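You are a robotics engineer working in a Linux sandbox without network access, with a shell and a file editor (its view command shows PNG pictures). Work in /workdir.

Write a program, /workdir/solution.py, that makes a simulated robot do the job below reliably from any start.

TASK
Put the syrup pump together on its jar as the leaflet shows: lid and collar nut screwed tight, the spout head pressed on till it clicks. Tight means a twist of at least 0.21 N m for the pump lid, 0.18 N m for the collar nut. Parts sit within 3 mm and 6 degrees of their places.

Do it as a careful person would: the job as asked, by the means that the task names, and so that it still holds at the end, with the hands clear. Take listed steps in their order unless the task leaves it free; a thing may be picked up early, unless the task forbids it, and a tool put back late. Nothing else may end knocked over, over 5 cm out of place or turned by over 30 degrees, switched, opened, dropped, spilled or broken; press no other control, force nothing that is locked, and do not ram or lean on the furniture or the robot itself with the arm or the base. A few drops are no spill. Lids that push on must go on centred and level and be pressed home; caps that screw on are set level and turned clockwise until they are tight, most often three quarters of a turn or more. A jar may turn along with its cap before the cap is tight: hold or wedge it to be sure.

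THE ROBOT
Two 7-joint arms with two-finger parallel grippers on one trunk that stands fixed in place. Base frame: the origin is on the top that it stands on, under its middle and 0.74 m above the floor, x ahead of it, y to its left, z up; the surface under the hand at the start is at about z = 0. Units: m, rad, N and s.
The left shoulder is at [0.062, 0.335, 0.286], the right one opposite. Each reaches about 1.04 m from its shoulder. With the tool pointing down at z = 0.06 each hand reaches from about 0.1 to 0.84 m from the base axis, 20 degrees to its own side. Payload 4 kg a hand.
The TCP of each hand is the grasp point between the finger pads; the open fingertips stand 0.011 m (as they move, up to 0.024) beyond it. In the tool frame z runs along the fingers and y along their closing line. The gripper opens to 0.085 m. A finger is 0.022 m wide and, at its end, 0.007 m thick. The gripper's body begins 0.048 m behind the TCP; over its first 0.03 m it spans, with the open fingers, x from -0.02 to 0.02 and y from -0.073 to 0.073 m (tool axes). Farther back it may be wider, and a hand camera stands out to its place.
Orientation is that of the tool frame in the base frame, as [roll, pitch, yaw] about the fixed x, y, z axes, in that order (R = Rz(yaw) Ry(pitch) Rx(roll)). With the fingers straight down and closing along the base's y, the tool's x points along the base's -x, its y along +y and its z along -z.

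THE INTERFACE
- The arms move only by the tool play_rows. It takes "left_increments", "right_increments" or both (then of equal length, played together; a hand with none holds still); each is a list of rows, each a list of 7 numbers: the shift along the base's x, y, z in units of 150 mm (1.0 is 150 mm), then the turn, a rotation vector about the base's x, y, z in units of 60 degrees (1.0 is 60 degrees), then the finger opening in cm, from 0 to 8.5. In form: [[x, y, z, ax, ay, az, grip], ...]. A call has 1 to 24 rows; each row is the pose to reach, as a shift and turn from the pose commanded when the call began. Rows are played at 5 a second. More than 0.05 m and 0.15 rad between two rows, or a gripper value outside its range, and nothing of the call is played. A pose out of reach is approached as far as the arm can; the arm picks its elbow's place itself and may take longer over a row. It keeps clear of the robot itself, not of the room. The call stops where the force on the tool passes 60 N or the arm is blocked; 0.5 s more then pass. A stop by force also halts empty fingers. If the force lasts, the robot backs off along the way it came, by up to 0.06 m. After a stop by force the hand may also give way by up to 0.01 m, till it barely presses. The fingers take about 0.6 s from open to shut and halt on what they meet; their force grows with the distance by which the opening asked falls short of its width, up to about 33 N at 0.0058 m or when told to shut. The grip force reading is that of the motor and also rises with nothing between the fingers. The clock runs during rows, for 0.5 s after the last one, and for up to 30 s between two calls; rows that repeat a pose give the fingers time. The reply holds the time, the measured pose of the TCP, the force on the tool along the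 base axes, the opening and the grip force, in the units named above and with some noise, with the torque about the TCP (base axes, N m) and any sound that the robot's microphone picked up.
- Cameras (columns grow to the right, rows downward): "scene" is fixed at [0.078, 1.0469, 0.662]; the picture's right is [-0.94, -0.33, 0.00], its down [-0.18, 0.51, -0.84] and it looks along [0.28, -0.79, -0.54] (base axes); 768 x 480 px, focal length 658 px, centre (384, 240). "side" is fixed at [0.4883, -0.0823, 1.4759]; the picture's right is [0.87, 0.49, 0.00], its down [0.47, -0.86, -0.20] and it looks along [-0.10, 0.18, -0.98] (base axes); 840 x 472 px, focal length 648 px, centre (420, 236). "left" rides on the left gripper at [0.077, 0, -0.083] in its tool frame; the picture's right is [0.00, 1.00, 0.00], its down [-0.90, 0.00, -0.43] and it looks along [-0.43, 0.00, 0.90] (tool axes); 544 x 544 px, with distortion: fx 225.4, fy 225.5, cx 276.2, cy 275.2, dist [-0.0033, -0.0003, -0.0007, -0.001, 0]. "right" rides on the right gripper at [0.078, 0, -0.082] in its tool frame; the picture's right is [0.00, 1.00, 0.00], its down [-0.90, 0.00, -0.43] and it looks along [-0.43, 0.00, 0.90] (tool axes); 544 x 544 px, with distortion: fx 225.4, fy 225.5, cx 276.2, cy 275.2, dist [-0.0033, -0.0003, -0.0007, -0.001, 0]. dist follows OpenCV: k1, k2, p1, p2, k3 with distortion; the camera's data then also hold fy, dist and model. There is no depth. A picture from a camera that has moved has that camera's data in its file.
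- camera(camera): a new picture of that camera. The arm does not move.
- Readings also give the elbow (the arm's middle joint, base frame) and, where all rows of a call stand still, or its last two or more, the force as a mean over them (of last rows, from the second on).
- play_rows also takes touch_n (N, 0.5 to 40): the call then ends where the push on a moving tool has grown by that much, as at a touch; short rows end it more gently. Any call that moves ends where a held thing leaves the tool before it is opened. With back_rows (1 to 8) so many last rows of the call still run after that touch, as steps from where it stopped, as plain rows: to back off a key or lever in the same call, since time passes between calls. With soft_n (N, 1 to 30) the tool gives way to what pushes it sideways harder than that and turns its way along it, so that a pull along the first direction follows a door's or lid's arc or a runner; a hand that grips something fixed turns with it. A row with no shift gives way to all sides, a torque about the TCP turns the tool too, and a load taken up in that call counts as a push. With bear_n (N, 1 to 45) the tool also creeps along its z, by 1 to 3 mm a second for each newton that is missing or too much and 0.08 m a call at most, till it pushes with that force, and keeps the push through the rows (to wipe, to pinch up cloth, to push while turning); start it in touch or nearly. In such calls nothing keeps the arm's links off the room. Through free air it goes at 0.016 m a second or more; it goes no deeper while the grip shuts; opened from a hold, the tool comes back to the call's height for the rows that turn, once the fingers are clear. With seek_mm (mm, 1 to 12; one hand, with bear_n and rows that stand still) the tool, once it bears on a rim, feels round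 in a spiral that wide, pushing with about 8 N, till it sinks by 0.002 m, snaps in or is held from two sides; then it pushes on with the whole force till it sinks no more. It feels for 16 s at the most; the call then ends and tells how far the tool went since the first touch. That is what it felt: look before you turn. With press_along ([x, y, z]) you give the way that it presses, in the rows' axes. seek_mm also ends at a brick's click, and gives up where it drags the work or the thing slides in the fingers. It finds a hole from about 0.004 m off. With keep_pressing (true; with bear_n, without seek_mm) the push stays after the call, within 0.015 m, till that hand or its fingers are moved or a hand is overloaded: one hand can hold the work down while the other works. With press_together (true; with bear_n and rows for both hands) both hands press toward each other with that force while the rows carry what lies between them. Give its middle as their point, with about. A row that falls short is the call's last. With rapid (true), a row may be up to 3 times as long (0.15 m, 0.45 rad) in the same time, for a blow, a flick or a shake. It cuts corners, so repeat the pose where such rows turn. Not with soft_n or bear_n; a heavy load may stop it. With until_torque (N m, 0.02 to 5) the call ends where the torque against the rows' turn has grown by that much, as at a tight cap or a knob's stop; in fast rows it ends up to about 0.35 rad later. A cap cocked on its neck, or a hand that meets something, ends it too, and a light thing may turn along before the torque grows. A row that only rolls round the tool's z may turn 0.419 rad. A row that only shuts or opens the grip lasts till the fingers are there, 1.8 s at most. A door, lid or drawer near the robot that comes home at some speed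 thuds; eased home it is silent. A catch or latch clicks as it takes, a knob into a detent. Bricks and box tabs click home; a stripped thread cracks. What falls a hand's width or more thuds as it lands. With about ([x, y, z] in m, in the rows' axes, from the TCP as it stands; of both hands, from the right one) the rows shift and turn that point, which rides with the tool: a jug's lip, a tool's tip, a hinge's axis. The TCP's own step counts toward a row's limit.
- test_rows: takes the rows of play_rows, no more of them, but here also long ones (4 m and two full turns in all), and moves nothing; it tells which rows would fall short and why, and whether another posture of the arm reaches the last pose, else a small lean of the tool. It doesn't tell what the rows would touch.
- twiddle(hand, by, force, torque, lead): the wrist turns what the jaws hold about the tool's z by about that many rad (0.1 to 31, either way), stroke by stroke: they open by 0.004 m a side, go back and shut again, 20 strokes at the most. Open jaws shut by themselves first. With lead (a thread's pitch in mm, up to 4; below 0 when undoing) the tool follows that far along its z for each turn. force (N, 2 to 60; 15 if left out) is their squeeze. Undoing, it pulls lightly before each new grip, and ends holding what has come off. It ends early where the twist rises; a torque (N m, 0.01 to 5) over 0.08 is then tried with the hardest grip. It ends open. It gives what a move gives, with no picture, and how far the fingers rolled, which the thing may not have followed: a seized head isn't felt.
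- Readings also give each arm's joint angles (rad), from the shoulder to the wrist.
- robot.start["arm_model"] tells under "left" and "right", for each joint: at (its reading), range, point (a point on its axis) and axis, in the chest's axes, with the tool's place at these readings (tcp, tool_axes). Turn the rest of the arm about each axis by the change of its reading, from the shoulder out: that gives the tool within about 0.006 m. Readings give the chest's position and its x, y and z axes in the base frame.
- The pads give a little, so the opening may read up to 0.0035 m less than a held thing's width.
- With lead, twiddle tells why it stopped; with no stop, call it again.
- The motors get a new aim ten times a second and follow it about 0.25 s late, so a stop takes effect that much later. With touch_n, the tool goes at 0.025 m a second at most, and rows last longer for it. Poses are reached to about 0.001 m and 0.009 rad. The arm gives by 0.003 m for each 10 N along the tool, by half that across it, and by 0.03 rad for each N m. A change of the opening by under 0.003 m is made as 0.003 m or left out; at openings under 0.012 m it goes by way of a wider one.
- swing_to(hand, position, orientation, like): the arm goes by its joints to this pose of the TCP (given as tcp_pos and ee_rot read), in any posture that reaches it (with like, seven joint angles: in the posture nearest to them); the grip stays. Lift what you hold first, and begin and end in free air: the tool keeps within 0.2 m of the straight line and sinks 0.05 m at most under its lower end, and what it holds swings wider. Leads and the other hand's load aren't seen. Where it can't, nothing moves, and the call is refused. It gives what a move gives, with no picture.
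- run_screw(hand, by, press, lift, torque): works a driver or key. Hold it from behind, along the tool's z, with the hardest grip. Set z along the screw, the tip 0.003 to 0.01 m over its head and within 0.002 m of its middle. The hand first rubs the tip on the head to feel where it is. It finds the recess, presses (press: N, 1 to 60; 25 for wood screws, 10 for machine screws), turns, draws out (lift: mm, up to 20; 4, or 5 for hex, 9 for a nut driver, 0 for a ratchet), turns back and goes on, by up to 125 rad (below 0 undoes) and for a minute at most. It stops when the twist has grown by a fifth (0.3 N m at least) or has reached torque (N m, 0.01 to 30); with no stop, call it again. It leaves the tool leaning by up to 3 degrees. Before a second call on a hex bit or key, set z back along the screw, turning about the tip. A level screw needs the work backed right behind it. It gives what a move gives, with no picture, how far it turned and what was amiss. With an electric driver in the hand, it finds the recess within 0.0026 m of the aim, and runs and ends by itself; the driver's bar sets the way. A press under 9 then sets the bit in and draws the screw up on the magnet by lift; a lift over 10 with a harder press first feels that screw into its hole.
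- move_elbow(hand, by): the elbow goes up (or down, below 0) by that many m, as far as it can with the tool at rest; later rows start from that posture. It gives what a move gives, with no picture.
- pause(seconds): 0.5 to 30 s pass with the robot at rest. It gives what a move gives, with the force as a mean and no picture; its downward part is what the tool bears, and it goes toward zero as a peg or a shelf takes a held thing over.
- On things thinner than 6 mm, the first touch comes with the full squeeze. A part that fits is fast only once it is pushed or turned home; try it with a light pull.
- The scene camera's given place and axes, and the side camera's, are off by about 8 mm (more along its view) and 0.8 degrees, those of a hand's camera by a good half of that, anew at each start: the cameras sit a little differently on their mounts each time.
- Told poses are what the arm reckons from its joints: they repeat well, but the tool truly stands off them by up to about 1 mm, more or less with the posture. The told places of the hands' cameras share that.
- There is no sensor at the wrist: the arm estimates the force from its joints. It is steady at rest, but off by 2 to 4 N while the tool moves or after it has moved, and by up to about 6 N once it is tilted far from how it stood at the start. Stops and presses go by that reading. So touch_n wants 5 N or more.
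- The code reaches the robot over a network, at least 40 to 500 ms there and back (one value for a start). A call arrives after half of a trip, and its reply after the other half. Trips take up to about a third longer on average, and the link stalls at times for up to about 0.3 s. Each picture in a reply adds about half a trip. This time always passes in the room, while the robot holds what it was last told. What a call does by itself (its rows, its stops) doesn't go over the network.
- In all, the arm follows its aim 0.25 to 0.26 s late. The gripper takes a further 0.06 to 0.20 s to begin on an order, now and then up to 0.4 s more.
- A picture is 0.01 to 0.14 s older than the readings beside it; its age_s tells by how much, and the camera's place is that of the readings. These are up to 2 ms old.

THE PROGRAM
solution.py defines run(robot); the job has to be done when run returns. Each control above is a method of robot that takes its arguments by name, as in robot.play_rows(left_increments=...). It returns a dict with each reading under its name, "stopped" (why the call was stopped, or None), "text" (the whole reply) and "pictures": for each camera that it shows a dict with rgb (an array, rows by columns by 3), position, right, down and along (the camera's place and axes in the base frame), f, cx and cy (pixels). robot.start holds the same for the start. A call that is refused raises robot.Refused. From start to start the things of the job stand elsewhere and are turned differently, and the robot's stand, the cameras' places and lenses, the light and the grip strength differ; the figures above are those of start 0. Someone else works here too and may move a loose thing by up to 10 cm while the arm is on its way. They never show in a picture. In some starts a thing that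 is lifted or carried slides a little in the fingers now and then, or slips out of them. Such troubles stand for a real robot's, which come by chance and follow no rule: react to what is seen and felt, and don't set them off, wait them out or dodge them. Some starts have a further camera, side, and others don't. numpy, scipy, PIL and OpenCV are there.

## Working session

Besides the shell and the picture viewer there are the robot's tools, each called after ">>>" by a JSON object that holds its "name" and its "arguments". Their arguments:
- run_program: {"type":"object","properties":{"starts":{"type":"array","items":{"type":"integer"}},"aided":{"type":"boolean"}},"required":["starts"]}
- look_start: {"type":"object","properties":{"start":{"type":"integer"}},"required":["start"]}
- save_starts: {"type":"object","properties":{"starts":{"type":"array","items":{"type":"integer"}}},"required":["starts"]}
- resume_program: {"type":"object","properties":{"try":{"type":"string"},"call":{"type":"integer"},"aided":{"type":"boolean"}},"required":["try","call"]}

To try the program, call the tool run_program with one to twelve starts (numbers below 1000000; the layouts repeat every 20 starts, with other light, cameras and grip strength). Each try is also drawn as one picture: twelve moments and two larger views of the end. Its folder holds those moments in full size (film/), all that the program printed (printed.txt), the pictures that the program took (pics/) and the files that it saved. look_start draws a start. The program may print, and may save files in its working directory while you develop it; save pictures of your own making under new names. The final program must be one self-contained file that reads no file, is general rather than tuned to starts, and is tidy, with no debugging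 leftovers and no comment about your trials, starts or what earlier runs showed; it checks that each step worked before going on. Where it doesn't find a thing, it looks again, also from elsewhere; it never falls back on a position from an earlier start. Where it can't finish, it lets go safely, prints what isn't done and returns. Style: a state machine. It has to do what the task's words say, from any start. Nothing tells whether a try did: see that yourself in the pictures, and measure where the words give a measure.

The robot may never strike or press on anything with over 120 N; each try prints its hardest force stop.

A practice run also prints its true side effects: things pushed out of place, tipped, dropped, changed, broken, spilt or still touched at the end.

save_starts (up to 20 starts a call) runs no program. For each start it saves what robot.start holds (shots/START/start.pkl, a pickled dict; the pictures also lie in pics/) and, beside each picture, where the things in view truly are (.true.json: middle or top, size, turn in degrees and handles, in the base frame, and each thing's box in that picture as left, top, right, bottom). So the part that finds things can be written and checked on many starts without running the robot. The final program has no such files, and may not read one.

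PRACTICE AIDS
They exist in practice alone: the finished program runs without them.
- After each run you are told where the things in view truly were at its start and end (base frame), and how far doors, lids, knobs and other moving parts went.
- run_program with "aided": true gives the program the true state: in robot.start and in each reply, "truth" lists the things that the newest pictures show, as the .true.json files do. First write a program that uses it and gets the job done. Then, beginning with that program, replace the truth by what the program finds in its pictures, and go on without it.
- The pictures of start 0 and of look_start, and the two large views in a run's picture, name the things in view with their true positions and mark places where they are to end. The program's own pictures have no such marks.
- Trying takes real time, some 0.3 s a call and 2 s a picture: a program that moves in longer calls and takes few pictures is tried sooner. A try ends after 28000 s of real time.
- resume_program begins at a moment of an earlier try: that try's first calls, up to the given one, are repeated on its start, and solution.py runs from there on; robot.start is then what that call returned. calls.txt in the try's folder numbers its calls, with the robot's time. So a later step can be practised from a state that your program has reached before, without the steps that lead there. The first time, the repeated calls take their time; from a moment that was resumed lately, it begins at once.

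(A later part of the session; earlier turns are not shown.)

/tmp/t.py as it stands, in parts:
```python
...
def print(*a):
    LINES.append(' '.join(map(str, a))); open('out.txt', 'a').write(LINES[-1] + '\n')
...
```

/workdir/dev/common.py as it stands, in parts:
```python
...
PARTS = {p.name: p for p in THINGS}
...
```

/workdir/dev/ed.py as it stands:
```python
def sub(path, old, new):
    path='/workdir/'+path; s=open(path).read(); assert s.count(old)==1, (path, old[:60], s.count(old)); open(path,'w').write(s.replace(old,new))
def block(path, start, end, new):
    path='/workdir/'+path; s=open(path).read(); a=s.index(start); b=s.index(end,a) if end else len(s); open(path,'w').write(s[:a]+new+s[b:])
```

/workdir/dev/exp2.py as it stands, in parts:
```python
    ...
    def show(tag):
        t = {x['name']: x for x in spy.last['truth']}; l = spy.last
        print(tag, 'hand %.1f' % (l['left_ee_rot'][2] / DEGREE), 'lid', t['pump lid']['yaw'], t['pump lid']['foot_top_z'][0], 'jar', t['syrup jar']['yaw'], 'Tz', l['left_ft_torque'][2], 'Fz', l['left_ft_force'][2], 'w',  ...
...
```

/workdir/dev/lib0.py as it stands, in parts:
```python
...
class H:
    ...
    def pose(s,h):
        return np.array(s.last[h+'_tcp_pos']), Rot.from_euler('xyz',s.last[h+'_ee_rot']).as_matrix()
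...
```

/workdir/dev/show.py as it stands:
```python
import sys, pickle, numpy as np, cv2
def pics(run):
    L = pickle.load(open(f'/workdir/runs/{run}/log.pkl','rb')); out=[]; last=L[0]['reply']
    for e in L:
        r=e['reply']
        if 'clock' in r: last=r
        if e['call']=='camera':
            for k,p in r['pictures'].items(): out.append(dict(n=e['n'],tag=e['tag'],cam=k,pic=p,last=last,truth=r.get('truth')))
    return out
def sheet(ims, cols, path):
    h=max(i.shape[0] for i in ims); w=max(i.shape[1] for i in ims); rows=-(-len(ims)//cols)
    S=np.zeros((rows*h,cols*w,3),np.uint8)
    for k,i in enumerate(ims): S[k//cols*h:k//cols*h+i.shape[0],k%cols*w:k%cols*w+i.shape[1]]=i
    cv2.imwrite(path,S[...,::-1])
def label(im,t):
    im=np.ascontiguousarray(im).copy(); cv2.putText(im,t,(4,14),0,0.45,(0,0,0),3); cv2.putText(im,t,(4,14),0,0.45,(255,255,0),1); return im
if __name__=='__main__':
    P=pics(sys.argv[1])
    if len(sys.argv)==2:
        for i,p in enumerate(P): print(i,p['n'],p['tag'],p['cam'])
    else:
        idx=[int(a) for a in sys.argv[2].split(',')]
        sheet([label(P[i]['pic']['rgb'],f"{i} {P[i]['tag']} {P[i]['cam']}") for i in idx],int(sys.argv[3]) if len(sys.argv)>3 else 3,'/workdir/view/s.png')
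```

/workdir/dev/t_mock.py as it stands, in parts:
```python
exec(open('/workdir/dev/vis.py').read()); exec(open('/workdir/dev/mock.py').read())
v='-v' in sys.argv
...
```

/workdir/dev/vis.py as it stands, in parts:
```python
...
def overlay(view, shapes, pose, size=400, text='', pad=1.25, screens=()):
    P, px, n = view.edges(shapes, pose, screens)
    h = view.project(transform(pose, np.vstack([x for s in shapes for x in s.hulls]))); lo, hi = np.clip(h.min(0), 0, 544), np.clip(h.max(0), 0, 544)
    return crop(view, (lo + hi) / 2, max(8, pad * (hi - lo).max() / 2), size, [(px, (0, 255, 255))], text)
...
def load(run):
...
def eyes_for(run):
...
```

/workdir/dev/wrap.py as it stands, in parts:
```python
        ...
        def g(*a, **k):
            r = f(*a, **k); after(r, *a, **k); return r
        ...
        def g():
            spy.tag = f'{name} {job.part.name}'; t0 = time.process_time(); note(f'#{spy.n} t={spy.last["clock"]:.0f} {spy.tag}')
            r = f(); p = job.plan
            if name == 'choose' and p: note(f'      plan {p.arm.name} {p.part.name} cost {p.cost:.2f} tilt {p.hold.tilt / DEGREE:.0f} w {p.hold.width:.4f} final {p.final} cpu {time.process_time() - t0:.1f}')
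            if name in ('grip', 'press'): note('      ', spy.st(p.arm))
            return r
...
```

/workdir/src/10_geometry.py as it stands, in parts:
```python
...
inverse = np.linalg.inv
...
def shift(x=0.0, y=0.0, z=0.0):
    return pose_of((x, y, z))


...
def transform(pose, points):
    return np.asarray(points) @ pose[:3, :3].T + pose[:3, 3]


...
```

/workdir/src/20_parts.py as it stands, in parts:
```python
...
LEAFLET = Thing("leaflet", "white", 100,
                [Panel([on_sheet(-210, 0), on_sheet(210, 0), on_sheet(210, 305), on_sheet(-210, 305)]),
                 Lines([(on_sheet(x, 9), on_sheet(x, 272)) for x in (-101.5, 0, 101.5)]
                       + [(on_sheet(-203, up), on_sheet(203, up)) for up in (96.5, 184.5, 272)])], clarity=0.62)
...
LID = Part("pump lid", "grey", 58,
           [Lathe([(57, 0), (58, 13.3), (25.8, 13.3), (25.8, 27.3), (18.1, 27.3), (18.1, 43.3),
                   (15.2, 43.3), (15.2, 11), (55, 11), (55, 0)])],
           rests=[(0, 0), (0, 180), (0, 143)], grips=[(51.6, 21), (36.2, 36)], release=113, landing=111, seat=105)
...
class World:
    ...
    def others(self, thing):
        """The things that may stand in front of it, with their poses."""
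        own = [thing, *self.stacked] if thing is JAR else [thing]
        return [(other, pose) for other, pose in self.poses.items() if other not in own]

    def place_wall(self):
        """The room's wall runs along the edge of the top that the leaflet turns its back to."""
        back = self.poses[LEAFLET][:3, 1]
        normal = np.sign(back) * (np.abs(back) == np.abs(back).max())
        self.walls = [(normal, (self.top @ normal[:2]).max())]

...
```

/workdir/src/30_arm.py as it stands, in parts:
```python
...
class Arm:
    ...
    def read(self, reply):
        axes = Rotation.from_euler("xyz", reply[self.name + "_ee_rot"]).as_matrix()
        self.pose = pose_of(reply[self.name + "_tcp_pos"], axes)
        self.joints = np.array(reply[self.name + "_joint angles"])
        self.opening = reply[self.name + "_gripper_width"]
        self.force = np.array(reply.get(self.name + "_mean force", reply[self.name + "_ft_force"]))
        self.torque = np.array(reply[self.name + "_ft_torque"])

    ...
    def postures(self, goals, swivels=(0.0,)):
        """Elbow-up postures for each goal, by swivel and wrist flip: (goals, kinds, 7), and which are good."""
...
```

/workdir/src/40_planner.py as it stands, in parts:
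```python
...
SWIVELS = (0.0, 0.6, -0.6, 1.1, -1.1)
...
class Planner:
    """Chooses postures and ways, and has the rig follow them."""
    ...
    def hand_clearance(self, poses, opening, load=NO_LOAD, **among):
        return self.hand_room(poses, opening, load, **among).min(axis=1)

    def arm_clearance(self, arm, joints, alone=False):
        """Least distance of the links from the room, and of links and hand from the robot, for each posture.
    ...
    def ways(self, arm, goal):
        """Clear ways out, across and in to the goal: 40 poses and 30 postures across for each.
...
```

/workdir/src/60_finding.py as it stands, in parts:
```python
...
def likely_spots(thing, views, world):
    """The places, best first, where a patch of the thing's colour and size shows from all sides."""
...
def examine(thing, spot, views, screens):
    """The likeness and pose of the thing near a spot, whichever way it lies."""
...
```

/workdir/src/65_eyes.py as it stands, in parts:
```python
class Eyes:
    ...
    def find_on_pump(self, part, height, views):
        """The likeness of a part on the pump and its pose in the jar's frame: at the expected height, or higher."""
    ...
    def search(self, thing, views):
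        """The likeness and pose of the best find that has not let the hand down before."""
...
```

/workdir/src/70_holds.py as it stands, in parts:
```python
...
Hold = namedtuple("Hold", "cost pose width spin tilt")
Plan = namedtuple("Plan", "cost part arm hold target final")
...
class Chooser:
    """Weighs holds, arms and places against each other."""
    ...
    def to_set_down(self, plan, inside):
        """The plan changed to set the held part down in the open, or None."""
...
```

>>> {"name": "run_program", "arguments": {"starts": [60,63], "aided": true}}

```text
start 60: the program ran to its end; ended at 453 s after 215 calls; force stops 1, the hardest at 60 N; side effects: none; picture: runs/011_start60/film.png
truly, at the start (base frame, m): syrup jar middle [0.421, 0.135, 0.058], turned -1.0 degrees; pump barrel middle [0.252, -0.164, 0.022], turned 13.0 degrees; valve ball middle [0.213, 0.24, 0.007], turned -9.0 degrees; pump spring middle [0.541, -0.06, 0.023], turned -37.0 degrees; pump plunger middle [0.301, -0.089, 0.054], turned -106.0 degrees; guide bush middle [0.357, 0.237, 0.013], turned 88.0 degrees; portion ring middle [0.303, 0.306, 0.008], turned -176.0 degrees; pump lid middle [0.447, 0.49, 0.022], turned -153.0 degrees; collar nut middle [0.232, 0.319, 0.014], turned -176.0 degrees; spout head middle [0.176, 0.153, 0.013], turned -60.0 degrees; leaflet middle [0.645, 0.49, 0.133], turned -91.0 degrees; drain rack middle [0.308, -0.065, 0.027], turned -106.0 degrees
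truly, at the end (base frame, m): syrup jar middle [0.391, 0.197, 0.063], turned 39.0 degrees; pump barrel middle [0.252, -0.164, 0.022], turned 13.0 degrees; valve ball middle [0.213, 0.24, 0.007], turned -9.0 degrees; pump spring middle [0.541, -0.06, 0.023], turned -37.0 degrees; pump plunger middle [0.301, -0.089, 0.054], turned -106.0 degrees; guide bush middle [0.46, -0.201, 0.013], turned 105.0 degrees; portion ring middle [0.303, 0.306, 0.008], turned -176.0 degrees; pump lid middle [0.346, 0.256, 0.058], turned -143.0 degrees; collar nut middle [0.232, 0.319, 0.014], turned -176.0 degrees; spout head middle [0.176, 0.153, 0.013], turned -60.0 degrees; drain rack middle [0.308, -0.065, 0.027], turned -106.0 degrees
align: the syrup jar is not where it was
recover: no clear way for the left hand
recover: no clear way for the left hand
recover: no clear way for the left hand
approach: a move ended early: stopped in row 2 (left hand): the force on the tool passed its limit at 60 N (the readings are from after the stop); the commanded pose is now the measured one
search: a move ended early: out of reach
not done: pump lid, pump barrel, valve ball, pump spring, pump plunger, guide bush, collar nut, portion ring, spout head

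start 63: the program ran to its end; ended at 450 s after 222 calls; force stops 0; side effects: none; picture: runs/011_start63/film.png
truly, at the start (base frame, m): syrup jar middle [0.49, -0.107, 0.058], turned 8.0 degrees; pump barrel middle [0.174, -0.17, 0.014], turned -80.0 degrees; pump spring middle [0.48, 0.006, 0.023], turned -69.0 degrees; pump plunger middle [0.171, -0.016, 0.054], turned 160.0 degrees; guide bush middle [0.472, 0.126, 0.013], turned 81.0 degrees; portion ring middle [0.33, 0.127, 0.008], turned 128.0 degrees; pump lid middle [0.7, -0.103, 0.022], turned 31.0 degrees; collar nut middle [0.589, 0.195, 0.014], turned 30.0 degrees; spout head middle [0.83, -0.029, 0.013], turned -75.0 degrees; leaflet middle [0.796, -0.325, 0.133], turned 177.0 degrees; drain rack middle [0.195, -0.024, 0.027], turned 160.0 degrees
truly, at the end (base frame, m): syrup jar middle [0.49, -0.107, 0.058], turned 8.0 degrees; pump barrel middle [0.174, -0.17, 0.014], turned -80.0 degrees; valve ball middle [0.056, -0.125, 0.007], turned -21.0 degrees; pump spring middle [0.48, 0.006, 0.023], turned -69.0 degrees; pump plunger middle [0.171, -0.016, 0.054], turned 160.0 degrees; guide bush middle [0.472, 0.126, 0.013], turned 81.0 degrees; portion ring middle [0.33, 0.127, 0.008], turned 128.0 degrees; pump lid middle [0.361, -0.28, 0.022], turned -122.0 degrees; collar nut middle [0.589, 0.195, 0.014], turned 30.0 degrees; spout head middle [0.83, -0.029, 0.013], turned -75.0 degrees
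align: the syrup jar is not where it was
align: the syrup jar is not where it was
not done: pump lid, pump barrel, valve ball, pump spring, pump plunger, guide bush, collar nut, portion ring, spout head
```

```bash
cd /workdir && cut -c1-200 runs/011_start60/out.txt | head -90
```

```text
#0 t=0 survey pump lid
      top [-10. -45.  77.  80.] walls [(array([ 1., -0.,  0.]), np.float64(0.7700000000000009))]
       syrup jar [419.8 134.9  -0.3] err [-1.2 -0.1 -0.8] 0.0deg
       pump lid [445.6 489.6  -0.1] err [-1.4 -0.4 -0.6] 0.0deg
       drain rack [307.9 -65.8  -0. ] err [-0.1 -0.8 -0. ] 0.3deg
       leaflet [646.7 491.2  -1. ] err [ 1.7  1.2 -1.5] 0.1deg
       collar nut [230.9 318.7  -0. ] err [-1.1 -0.3 -0.5] 0.0deg
       pump barrel [236.2 -97.   25.7] err [-0.3 -0.6  0.6] 0.5deg
       spout head [159.  180.1  -0. ] err [-1.  -0.6 -0. ] 0.2deg
       guide bush [356.3 236.3  -0. ] err [-0.7 -0.7 -0.5] 0.0deg
       portion ring [302.1 306.    0. ] err [-0.9  0.   0. ] 0.0deg
       pump plunger [300.8 -89.7   8. ] err [-0.2 -0.7  0. ] 0.0deg
       pump spring [540.8 -60.5  -0.3] err [-0.2 -0.5 -0.8] 0.0deg
       valve ball [212.1 242.3   0. ] err [-0.9  2.3  0. ] 0.0deg
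#26 t=50 choose pump lid
      plan left pump lid cost 1.36 tilt 0 w 0.0516 final True cpu 0.6
#26 t=50 approach pump lid
      refind pump lid 1.17 err [-1.1 -0.8 -0.6] 0.0deg
      refind pump lid 1.17 err [-0.9 -1.  -0.4] 0.0deg
#33 t=72 grip pump lid
       #36 t=77.2 p=[0.4466, 0.4891, 0.0368] yaw=0.787 q7=0.007 F=[-0.3, -0.3, 0.6] T=[-0.12, -0.05, -0.04] w=0.0516 g=43.8
#36 t=77 lift pump lid
#37 t=78 align pump lid
      held pump lid change [0.3 0.1 0. ] 0.1deg err [-0.7 -1.7  0.3] 0.2deg
      refind syrup jar 1.05 err [-0.4 -1.4 -0.6] 0.0deg
      held pump lid change [-0.   0.   0.1] 0.0deg err [-1.3 -1.9  0.3] 0.1deg
      refind syrup jar 0.50 err [-0.1 -0.5 -0.6] 0.0deg
align: the syrup jar is not where it was
#43 t=86 recover pump lid
#43 t=86 set_down pump lid
recover: no clear way for the left hand
#43 t=86 recover pump lid
#43 t=86 set_down pump lid
recover: no clear way for the left hand
#43 t=86 recover pump lid
#43 t=86 set_down pump lid
recover: no clear way for the left hand
#43 t=86 recover pump lid
   #44 play_rows: stopped in row 7 (left hand): the force on the tool changed by as much as was asked; the commanded pose now lies on the row's line, as far along as the tool got
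      lower #44 t=99.5 p=[0.4197, 0.134, 0.1477] yaw=0.785 q7=-1.056 F=[1.0, 0.2, -4.9] T=[-0.15, -0.21, 0.04] w=0.0516 g=43.1 foot 111.1 err [-0.  -0.8 -0.4] 0.0deg
#47 t=103 survey pump lid
      top [-10. -45.  77.  80.] walls [(array([ 1., -0., -0.]), np.float64(0.7700000000000009))]
       syrup jar [419.6 134.8  -0.2] err [-0.4 -0.2 -0.7] 0.0deg
       pump lid [633.8 296.9  45.4] err [213.2 153.2 -91.5] 142.0deg
       drain rack [307.9 -65.7  -0.1] err [-0.1 -0.7 -0.1] 0.3deg
       leaflet [644.6 490.   -0.7] err [-0.4 -0.  -1.2] 0.2deg
       collar nut [231.1 318.7   0. ] err [-0.9 -0.3 -0.5] 0.0deg
       pump barrel [236.7 -96.9  25.5] err [-0.  -0.6  0.4] 0.6deg
       spout head [158.9 180.1  -0. ] err [-1.1 -0.6 -0. ] 0.1deg
       guide bush [356.2 236.4   0. ] err [-0.8 -0.6 -0.5] 0.0deg
       portion ring [302.2 306.1   0. ] err [-0.8  0.1  0. ] 0.0deg
       pump plunger [300.9 -89.3   8. ] err [-0.1 -0.3 -0. ] 0.0deg
       pump spring [541.1 -60.2  -0.3] err [ 0.1 -0.2 -0.8] 0.0deg
       valve ball [212.2 242.3   0. ] err [-0.8  2.3  0. ] 0.0deg
#74 t=153 choose pump lid
      plan left guide bush cost 1.94 tilt 15 w 0.0178 final False cpu 1.1
#74 t=153 approach pump lid
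      refind guide bush 1.00 err [-1.  -0.2 -0.5] 0.0deg
      refind guide bush 1.03 err [-0.9 -0.2 -0.4] 0.0deg
#82 t=173 grip pump lid
       #85 t=178.2 p=[0.3591, 0.2417, 0.0383] yaw=-2.093 q7=1.977 F=[-0.4, -0.8, 1.0] T=[0.18, 0.01, 0.13] w=0.018 g=43.7
#85 t=178 lift pump lid
#86 t=179 set_down pump lid
      held guide bush change [-0.  -0.1 -1.1] 2.7deg err [-1.3 -0.1 -0.4] 4.2deg
      lower #91 t=188.1 p=[0.4604, -0.197, 0.0371] yaw=-1.572 q7=0.7 F=[-0.1, 0.7, 5.0] T=[0.14, 0.28, 0.05] w=0.0171 g=43.7 foot 0.3 err [ 0.5  0.5 -0.2] 1.0deg
#94 t=192 choose pump lid
      plan left portion ring cost 1.83 tilt 15 w 0.0236 final False cpu 1.0
#94 t=192 approach pump lid
      refind portion ring 1.13 err [-0.8  0.5  0. ] 0.0deg
   #98 play_rows: stopped in row 2 (left hand): the force on the tool passed its limit at 60 N (the readings are from after the stop); the commanded pose is now the measured one
approach: a move ended early: stopped in row 2 (left hand): the force on the tool passed its limit at 60 N (the readings are from after the stop); the commanded pose is now the measured one
#98 t=199 recover pump lid
#98 t=199 survey pump lid
      top [-10. -45.  77.  80.] walls [(array([ 1., -0., -0.]), np.float64(0.7700000000000009))]
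       syrup jar MISSING no truth
       pump lid [629.1 297.6  44.9] err [278.3  38.3 -24.5] 116.1deg
       drain rack [307.7 -65.7  -0.1] err [-0.3 -0.7 -0.1] 0.3deg
       leaflet [644.7 490.1  -0.6] err [-0.3  0.  -1.1] 0.2deg
       collar nut [230.9 318.6   0. ] err [-1.1 -0.4 -0.5] 0.0deg
       pump barrel [236.4 -96.9  26. ] err [-0.2 -0.6  0.7] 0.4deg
       spout head [158.8 180.1   0. ] err [-1.2 -0.7  0. ] 0.0deg
       guide bush [ 459.6 -201.4    0.1] err [-0.4 -0.4 -0.4] 0.0deg
       portion ring [302.1 306.    0.1] err [-0.9  0.   0.1] 0.0deg
       pump plunger [300.8 -89.2   7.9] err [-0.2 -0.2 -0.1] 0.0deg
       pump spring [541.  -60.4  -0.2] err [-0.  -0.4 -0.7] 0.0deg
       valve ball [211.9 242.6   0. ] err [-1.1  2.6  0. ] 0.0deg
#126 t=255 choose pump lid
      plan left portion ring cost 1.83 tilt 15 w 0.0236 final False cpu 0.0
#126 t=255 search pump lid
   #128 play_rows: right hand out of reach, approached as far as the arm can: row 9 (row 9: the arm would meet the robot's body; short by 0.013 m and 0.017 rad)
```

View /workdir/runs/011_start60/film.png

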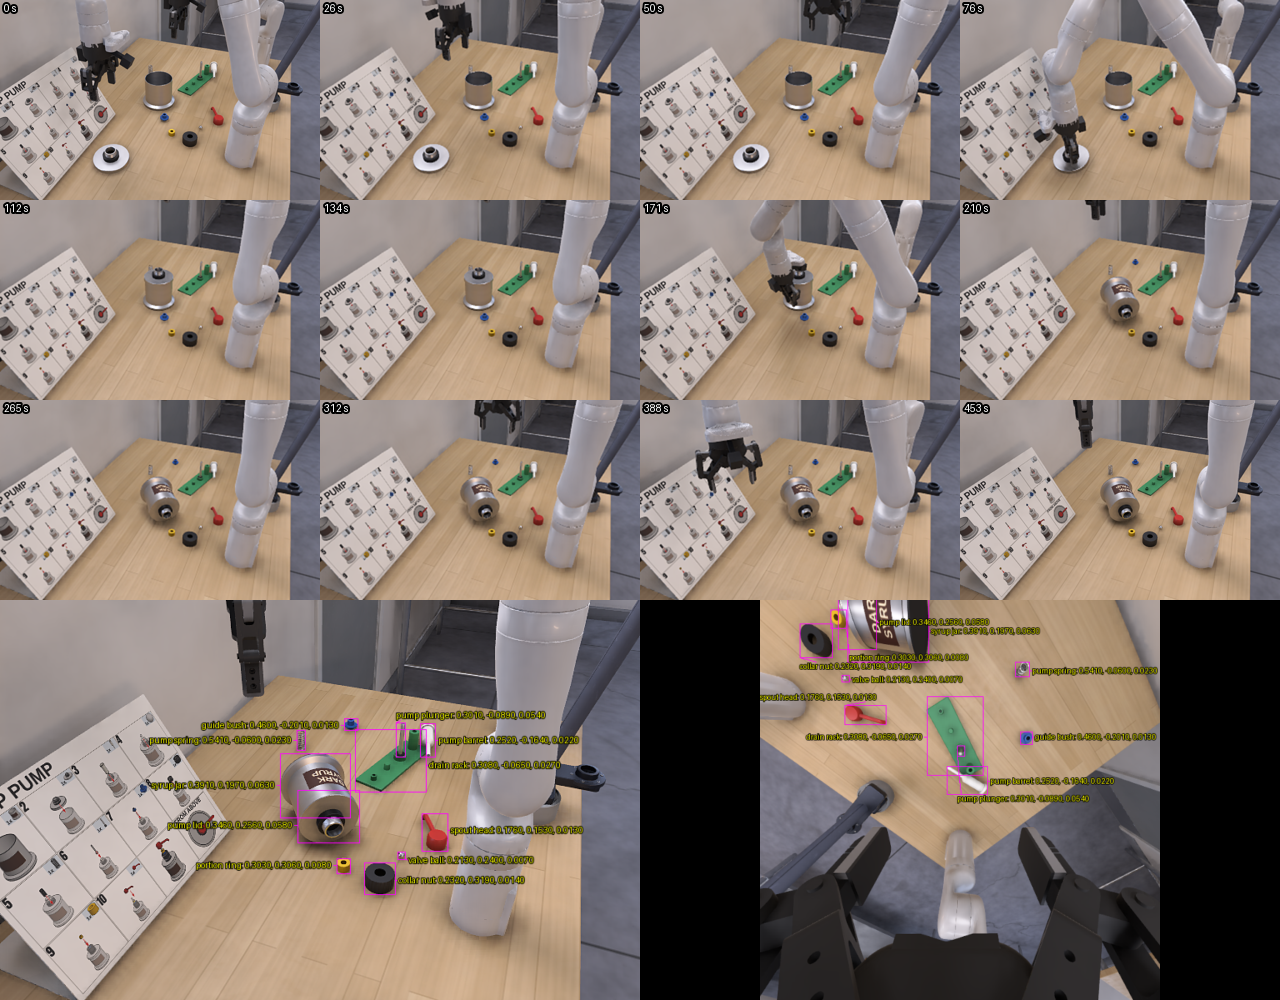

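```bash
cd /workdir && cut -c1-200 runs/011_start63/out.txt | awk 'NR<=75' | grep -v "^       [a-z]" | head -70; sed -n 2,14p runs/011_start63/out.txt
```

```text
#0 t=0 survey pump lid
      top [-15. -49. 110.  39.] walls [(array([-0., -1.,  0.]), np.float64(0.48999999999999955))]
#24 t=37 choose pump lid
      plan right pump lid cost 2.00 tilt 15 w 0.0516 final True cpu 0.9
#24 t=37 approach pump lid
      refind pump lid 1.23 err [-0.6 -0.2 -0.5] 0.0deg
      refind pump lid 1.21 err [-0.6 -0.3 -0.5] 0.0deg
#31 t=58 grip pump lid
       #34 t=64.2 p=[0.6953, -0.1043, 0.036] yaw=0.262 q7=-0.586 F=[0.4, -0.6, 1.2] T=[-0.13, -0.06, 0.14] w=0.0516 g=42.7
#34 t=64 lift pump lid
#35 t=65 align pump lid
      held pump lid change [ 0.2 -0.   0.6] 0.1deg err [-1.5 -0.7 -0.4] 0.1deg
      refind syrup jar 1.18 err [-0.6  0.9 -0.5] 0.0deg
      held pump lid change [ 0.1 -0.  -0. ] 0.2deg err [-0.7 -0.6 -0.4] 0.2deg
      refind syrup jar 0.57 err [-4.2 -1.4 -0.4] 0.0deg
align: the syrup jar is not where it was
#41 t=73 recover pump lid
#41 t=73 set_down pump lid
      held pump lid change [-0.   0.1 -0. ] 0.1deg err [ 0.7  0.3 -0.1] 0.1deg
   #47 play_rows: stopped in row 6 (right hand): the force on the tool changed by as much as was asked; the commanded pose now lies on the row's line, as far along as the tool got
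      lower #47 t=88.1 p=[0.3648, -0.2774, 0.0363] yaw=-2.618 q7=-2.173 F=[0.9, -0.8, -1.2] T=[0.16, 0.04, -0.09] w=0.0512 g=41.7 foot -0.1 err [ 0.8  0.3 -0.6] 0.3deg
#50 t=92 survey pump lid
      top [-15. -49. 110.  39.] walls [(array([-0., -1., -0.]), np.float64(0.48999999999999955))]
#78 t=153 choose pump lid
      plan right pump lid cost 1.54 tilt -15 w 0.0516 final True cpu 0.9
#78 t=153 approach pump lid
      refind pump lid 1.15 err [-1.2  0.3 -0.1] 0.0deg
      refind pump lid 1.11 err [-1.2  0.1  0.2] 0.0deg
#85 t=166 grip pump lid
       #88 t=172.3 p=[0.363, -0.281, 0.0363] yaw=-0.262 q7=-0.152 F=[0.6, -1.7, -2.2] T=[0.34, 0.06, -0.05] w=0.0512 g=43.2
#88 t=172 lift pump lid
#89 t=173 align pump lid
      held pump lid change [ 0.7 -0.  -0. ] 0.1deg err [-2.  -0.4  0.3] 0.1deg
      refind syrup jar 0.90 err [-0.9 -0.1 -0.1] 0.0deg
      held pump lid change [ 0.  -0.  -0.2] 0.1deg err [-1.5  0.5  1. ] 0.1deg
      refind syrup jar 0.51 err [-1.2  0.4 -0.3] 0.0deg
align: the syrup jar is not where it was
#95 t=180 recover pump lid
#95 t=180 set_down pump lid
      held pump lid change [-0.1 -0.1  0.3] 0.1deg err [-2.  -0.4  0.7] 0.1deg
   #100 play_rows: stopped in row 6 (right hand): the force on the tool changed by as much as was asked; the commanded pose now lies on the row's line, as far along as the tool got
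      lower #100 t=188.8 p=[0.3632, -0.2804, 0.0364] yaw=-0.003 q7=-0.059 F=[0.9, -2.7, -3.2] T=[0.36, 0.19, -0.05] w=0.0512 g=42.9 foot 0.2 err [-0.2 -0.3 -0.3] 0.2deg
#103 t=193 survey pump lid
      top [-15. -49. 110.  39.] walls [(array([-0., -1., -0.]), np.float64(0.48999999999999955))]
      top [-15. -49. 110.  39.] walls [(array([-0., -1.,  0.]), np.float64(0.48999999999999955))]
       syrup jar [ 489.3 -106.4    0.1] err [-0.7  0.6 -0.4] 0.0deg
       pump lid [ 699.6 -102.9    0. ] err [-0.4  0.1 -0.5] 0.0deg
       drain rack [194.7 -25.2   0.1] err [-0.3 -1.2  0.1] 0.6deg
       leaflet [ 799.2 -324.9   -0.9] no truth
       collar nut [589.3 194.9   0.1] err [ 0.3 -0.1 -0.4] 0.0deg
       pump barrel [ 242.9 -158.8   13.8] err [ 0.5 -0.3  2.9] 0.6deg
       spout head [822.5   3.4   0. ] err [0.8 1.5 0. ] 1.6deg
       guide bush [471.7 125.9   0. ] err [-0.3 -0.1 -0.5] 0.0deg
       portion ring [330.5 127.    0. ] err [ 0.5 -0.   0. ] 0.0deg
       pump plunger [171.6 -16.4   8.1] err [ 0.6 -0.4  0.1] 0.0deg
       pump spring [480.1   5.4  -0.3] err [ 0.1 -0.6 -0.8] 0.0deg
       valve ball [  52.1 -124.1   -0. ] err [-3.9  0.9 -0. ] 0.0deg
```

```bash
cd /workdir && cut -c1-200 runs/011_start63/out.txt | awk 'NR>62' | grep -v "^       [b-o,q-r,t-z]" | head -70
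```

```text
#95 t=180 set_down pump lid
      held pump lid change [-0.1 -0.1  0.3] 0.1deg err [-2.  -0.4  0.7] 0.1deg
   #100 play_rows: stopped in row 6 (right hand): the force on the tool changed by as much as was asked; the commanded pose now lies on the row's line, as far along as the tool got
      lower #100 t=188.8 p=[0.3632, -0.2804, 0.0364] yaw=-0.003 q7=-0.059 F=[0.9, -2.7, -3.2] T=[0.36, 0.19, -0.05] w=0.0512 g=42.9 foot 0.2 err [-0.2 -0.3 -0.3] 0.2deg
#103 t=193 survey pump lid
      top [-15. -49. 110.  39.] walls [(array([-0., -1., -0.]), np.float64(0.48999999999999955))]
       syrup jar MISSING no truth
       pump lid [ 360.3 -279.7    0.2] err [-0.7  0.3 -0.3] 0.0deg
       pump barrel [ 242.5 -158.4   11. ] err [ 0.2 -0.1  1.9] 1.1deg
       spout head [822.5   3.    0.2] err [0.8 1.1 0.2] 1.3deg
       portion ring [330.5 127.    0.1] err [0.5 0.  0.1] 0.0deg
       pump plunger [171.6 -16.    8.1] err [0.6 0.  0.1] 0.0deg
       pump spring [479.3   5.1  -0.3] err [-0.7 -0.9 -0.8] 0.0deg
#130 t=249 choose pump lid
      plan right pump lid cost 1.54 tilt -15 w 0.0516 final False cpu 0.0
#130 t=249 search pump lid
      top [-15. -49. 110.  39.] walls [(array([-0., -1., -0.]), np.float64(0.48999999999999955))]
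       syrup jar MISSING no truth
       pump lid [ 360.3 -279.7    0.2] err [-0.7  0.3 -0.3] 0.0deg
       pump barrel [ 242.5 -158.4   11. ] err [ 0.2 -0.1  1.9] 1.1deg
       spout head [822.5   3.    0.2] err [0.8 1.1 0.2] 1.3deg
       portion ring [330.5 127.    0.1] err [0.5 0.  0.1] 0.0deg
       pump plunger [171.6 -16.    8.1] err [0.6 0.  0.1] 0.0deg
       pump spring [479.3   5.1  -0.3] err [-0.7 -0.9 -0.8] 0.0deg
#161 t=315 choose pump lid
      plan right pump lid cost 1.54 tilt -15 w 0.0516 final False cpu 0.0
#161 t=315 search pump lid
      top [-15. -49. 110.  39.] walls [(array([-0., -1., -0.]), np.float64(0.48999999999999955))]
       syrup jar MISSING no truth
       pump lid [ 360.3 -279.7    0.2] err [-0.7  0.3 -0.3] 0.0deg
       pump barrel [ 242.5 -158.4   11. ] err [ 0.2 -0.1  1.9] 1.1deg
       spout head [822.5   3.    0.2] err [0.8 1.1 0.2] 1.3deg
       portion ring [330.5 127.    0.1] err [0.5 0.  0.1] 0.0deg
       pump plunger [171.6 -16.    8.1] err [0.6 0.  0.1] 0.0deg
       pump spring [479.3   5.1  -0.3] err [-0.7 -0.9 -0.8] 0.0deg
#191 t=383 choose pump lid
      plan right pump lid cost 1.54 tilt -15 w 0.0516 final False cpu 0.0
#191 t=383 search pump lid
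      top [-15. -49. 110.  39.] walls [(array([-0., -1., -0.]), np.float64(0.48999999999999955))]
       syrup jar MISSING no truth
       pump lid [ 360.3 -279.7    0.2] err [-0.7  0.3 -0.3] 0.0deg
       pump barrel [ 242.5 -158.4   11. ] err [ 0.2 -0.1  1.9] 1.1deg
       spout head [822.5   3.    0.2] err [0.8 1.1 0.2] 1.3deg
       portion ring [330.5 127.    0.1] err [0.5 0.  0.1] 0.0deg
       pump plunger [171.6 -16.    8.1] err [0.6 0.  0.1] 0.0deg
       pump spring [479.3   5.1  -0.3] err [-0.7 -0.9 -0.8] 0.0deg
#221 t=446 choose pump lid
      plan right pump lid cost 1.54 tilt -15 w 0.0516 final False cpu 0.0
#221 t=446 search pump lid
#221 t=446 finish pump lid
not done: pump lid, pump barrel, valve ball, pump spring, pump plunger, guide bush, collar nut, portion ring, spout head
```

```bash
cd /workdir && export OMP_NUM_THREADS=1; python3 - <<'EOF'
exec(open('/workdir/dev/ed.py').read())
sub('dev/show.py',"truth=r.get('truth')))","truth=r.get('truth'),world=e.get('world')))")
open('/workdir/dev/vis.py','a').write('''
def set_world(W, p):
    w = p['world']; W.poses = {PARTS[n]: T.copy() for n, T in w['poses'].items()}; W.stacked = {PARTS[n]: T for n, T in w['stacked'].items()}; W.top = w['top']
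    if LEAFLET in W.poses and W.top is not None: W.place_wall()
def groups(P, prefix):
    out = []
    for p in P:
        if p['tag'].startswith(prefix):
            if out and out[-1][-1]['i'] == p['i'] - 1: out[-1].append(p)
            else: out.append([p])
    return out
''')
EOF
cat > /tmp/a.py <<'EOF'
exec(open('/workdir/dev/vis.py').read())
P,eyes,look=eyes_for('011_start60'); W=eyes.world
G=groups(P,'survey'); g=G[1]; V=[look(p) for p in g]; set_world(W,g[0])
for spot in islice(likely_spots(LID,V,W),5):
    sc,T=examine(LID,spot,V,W.others(LID)); print(spot,sc,T[:3,3] if T is not None else None)
print(eyes.find_on_pump(LID,LID.landing,V))
sc,T=eyes.search(LID,V)
sheet([overlay(v,LID.shapes,T,320,pad=2,screens=W.others(LID)) for v in V],4,'/workdir/view/s.png')
EOF
python3 /tmp/a.py
```

```text
[0.65 0.32 0.  ] 0.6271999099424673 [0.63 0.3  0.05]
[ 0.25 -0.46  0.  ] 0.5000640003852376 [ 0.31 -0.48  0.04]
[-0.11  0.19  0.  ] 0.49369569793306955 [-0.11  0.12  0.05]
[-0.11 -0.18  0.  ] 0.5151365709971499 [-0.13 -0.27  0.04]
[ 0.6  -0.46  0.  ] 0.4905796796209449 [ 0.64 -0.48  0.04]
(np.float64(1.1605477383690872), array([[ 1.  ,  0.  , -0.  , -0.  ],
       [-0.  ,  1.  , -0.  ,  0.  ],
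       [ 0.  ,  0.  ,  1.  ,  0.11],
       [ 0.  ,  0.  ,  0.  ,  1.  ]]))
```

View /workdir/view/s.png

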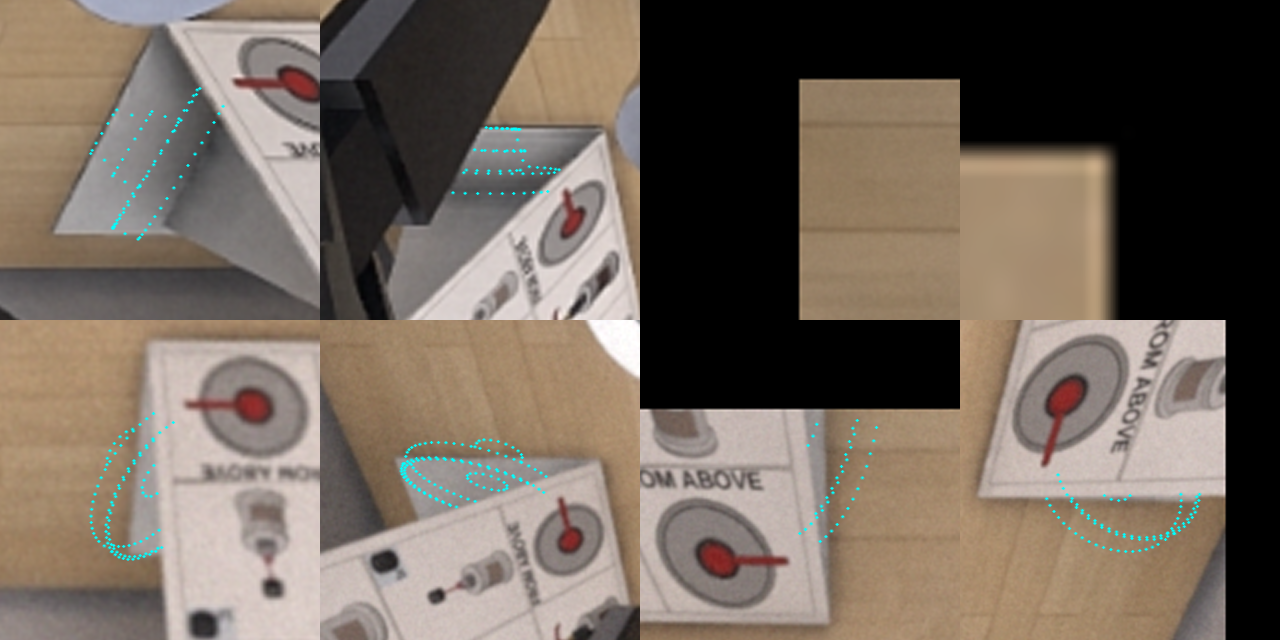

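```bash
cd /workdir && export OMP_NUM_THREADS=1; cat > /tmp/a.py <<'EOF'
exec(open('/workdir/dev/vis.py').read())
L=pickle.load(open('/workdir/runs/011_start60/log.pkl','rb'))
P,eyes,look=eyes_for('011_start60'); W=eyes.world
rig=eyes.rig; rig.other=lambda a: rig.arms[a is rig.arms[0]]
pl=Planner(rig,W); ch=Chooser(pl)
p=[p for p in P if p['tag']=='align pump lid'][1]; look(p); set_world(W,p); arm=rig.arms[0]; arm.aim=arm.pose; arm.order=0; ins=p['world']['inside']
pts=transform(ins,LID.cloud[::2]); arm.load=np.column_stack([pts,np.full(len(pts),0.003)])
hold=Hold(0,inverse(ins),0.0516,0,0)
plan=ch.to_set_down(Plan(0,LID,arm,hold,None,True),ins); print(plan.target[:3,3], 'other',rig.arms[1].pose[:3,3])
goal=shift(z=0.03)@plan.target@inverse(ins)
print(len(list(islice(pl.ways(arm,goal),25))))
q,g=arm.postures(goal[None],SWIVELS); print(pl.arm_clearance(arm,q[g]))
for e in L:
    r=e['reply']
    if 'would meet' in r.get('text','') or 'out of reach' in r.get('text',''):
        print(e['n'],e['tag'],[l for l in r['text'].split('\n') if 'reach' in l])
        for a in rig.arms: a.read(r); print(a.name,a.pose[:3,3],a.pose[:3,0],a.joints,pl.arm_clearance(a,a.joints[None]),pl.hand_clearance(a.pose[None],a.opening)); 
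EOF
python3 /tmp/a.py
```

```text
[ 0.46 -0.2   0.  ] other [ 0.35 -0.16  0.45]
25
[-0.01 -0.03 -0.03  0.02  0.02 -0.02 -0.02  0.03  0.03]
128 search pump lid ["right hand out of reach, approached as far as the arm can: row 9 (row 9: the arm would meet the robot's body; short by 0.013 m and 0.017 rad)"]
left [0.35 0.16 0.45] [ 0.87 -0.5  -0.  ] [ 0.24  0.08 -0.32  1.32  0.03  1.74 -0.03] [0.07] [0.09]
right [ 0.11 -0.34  0.34] [1.   0.03 0.  ] [ 0.12 -0.69  0.05  2.14  0.03  1.69 -0.04] [0.06] [0.03]
```

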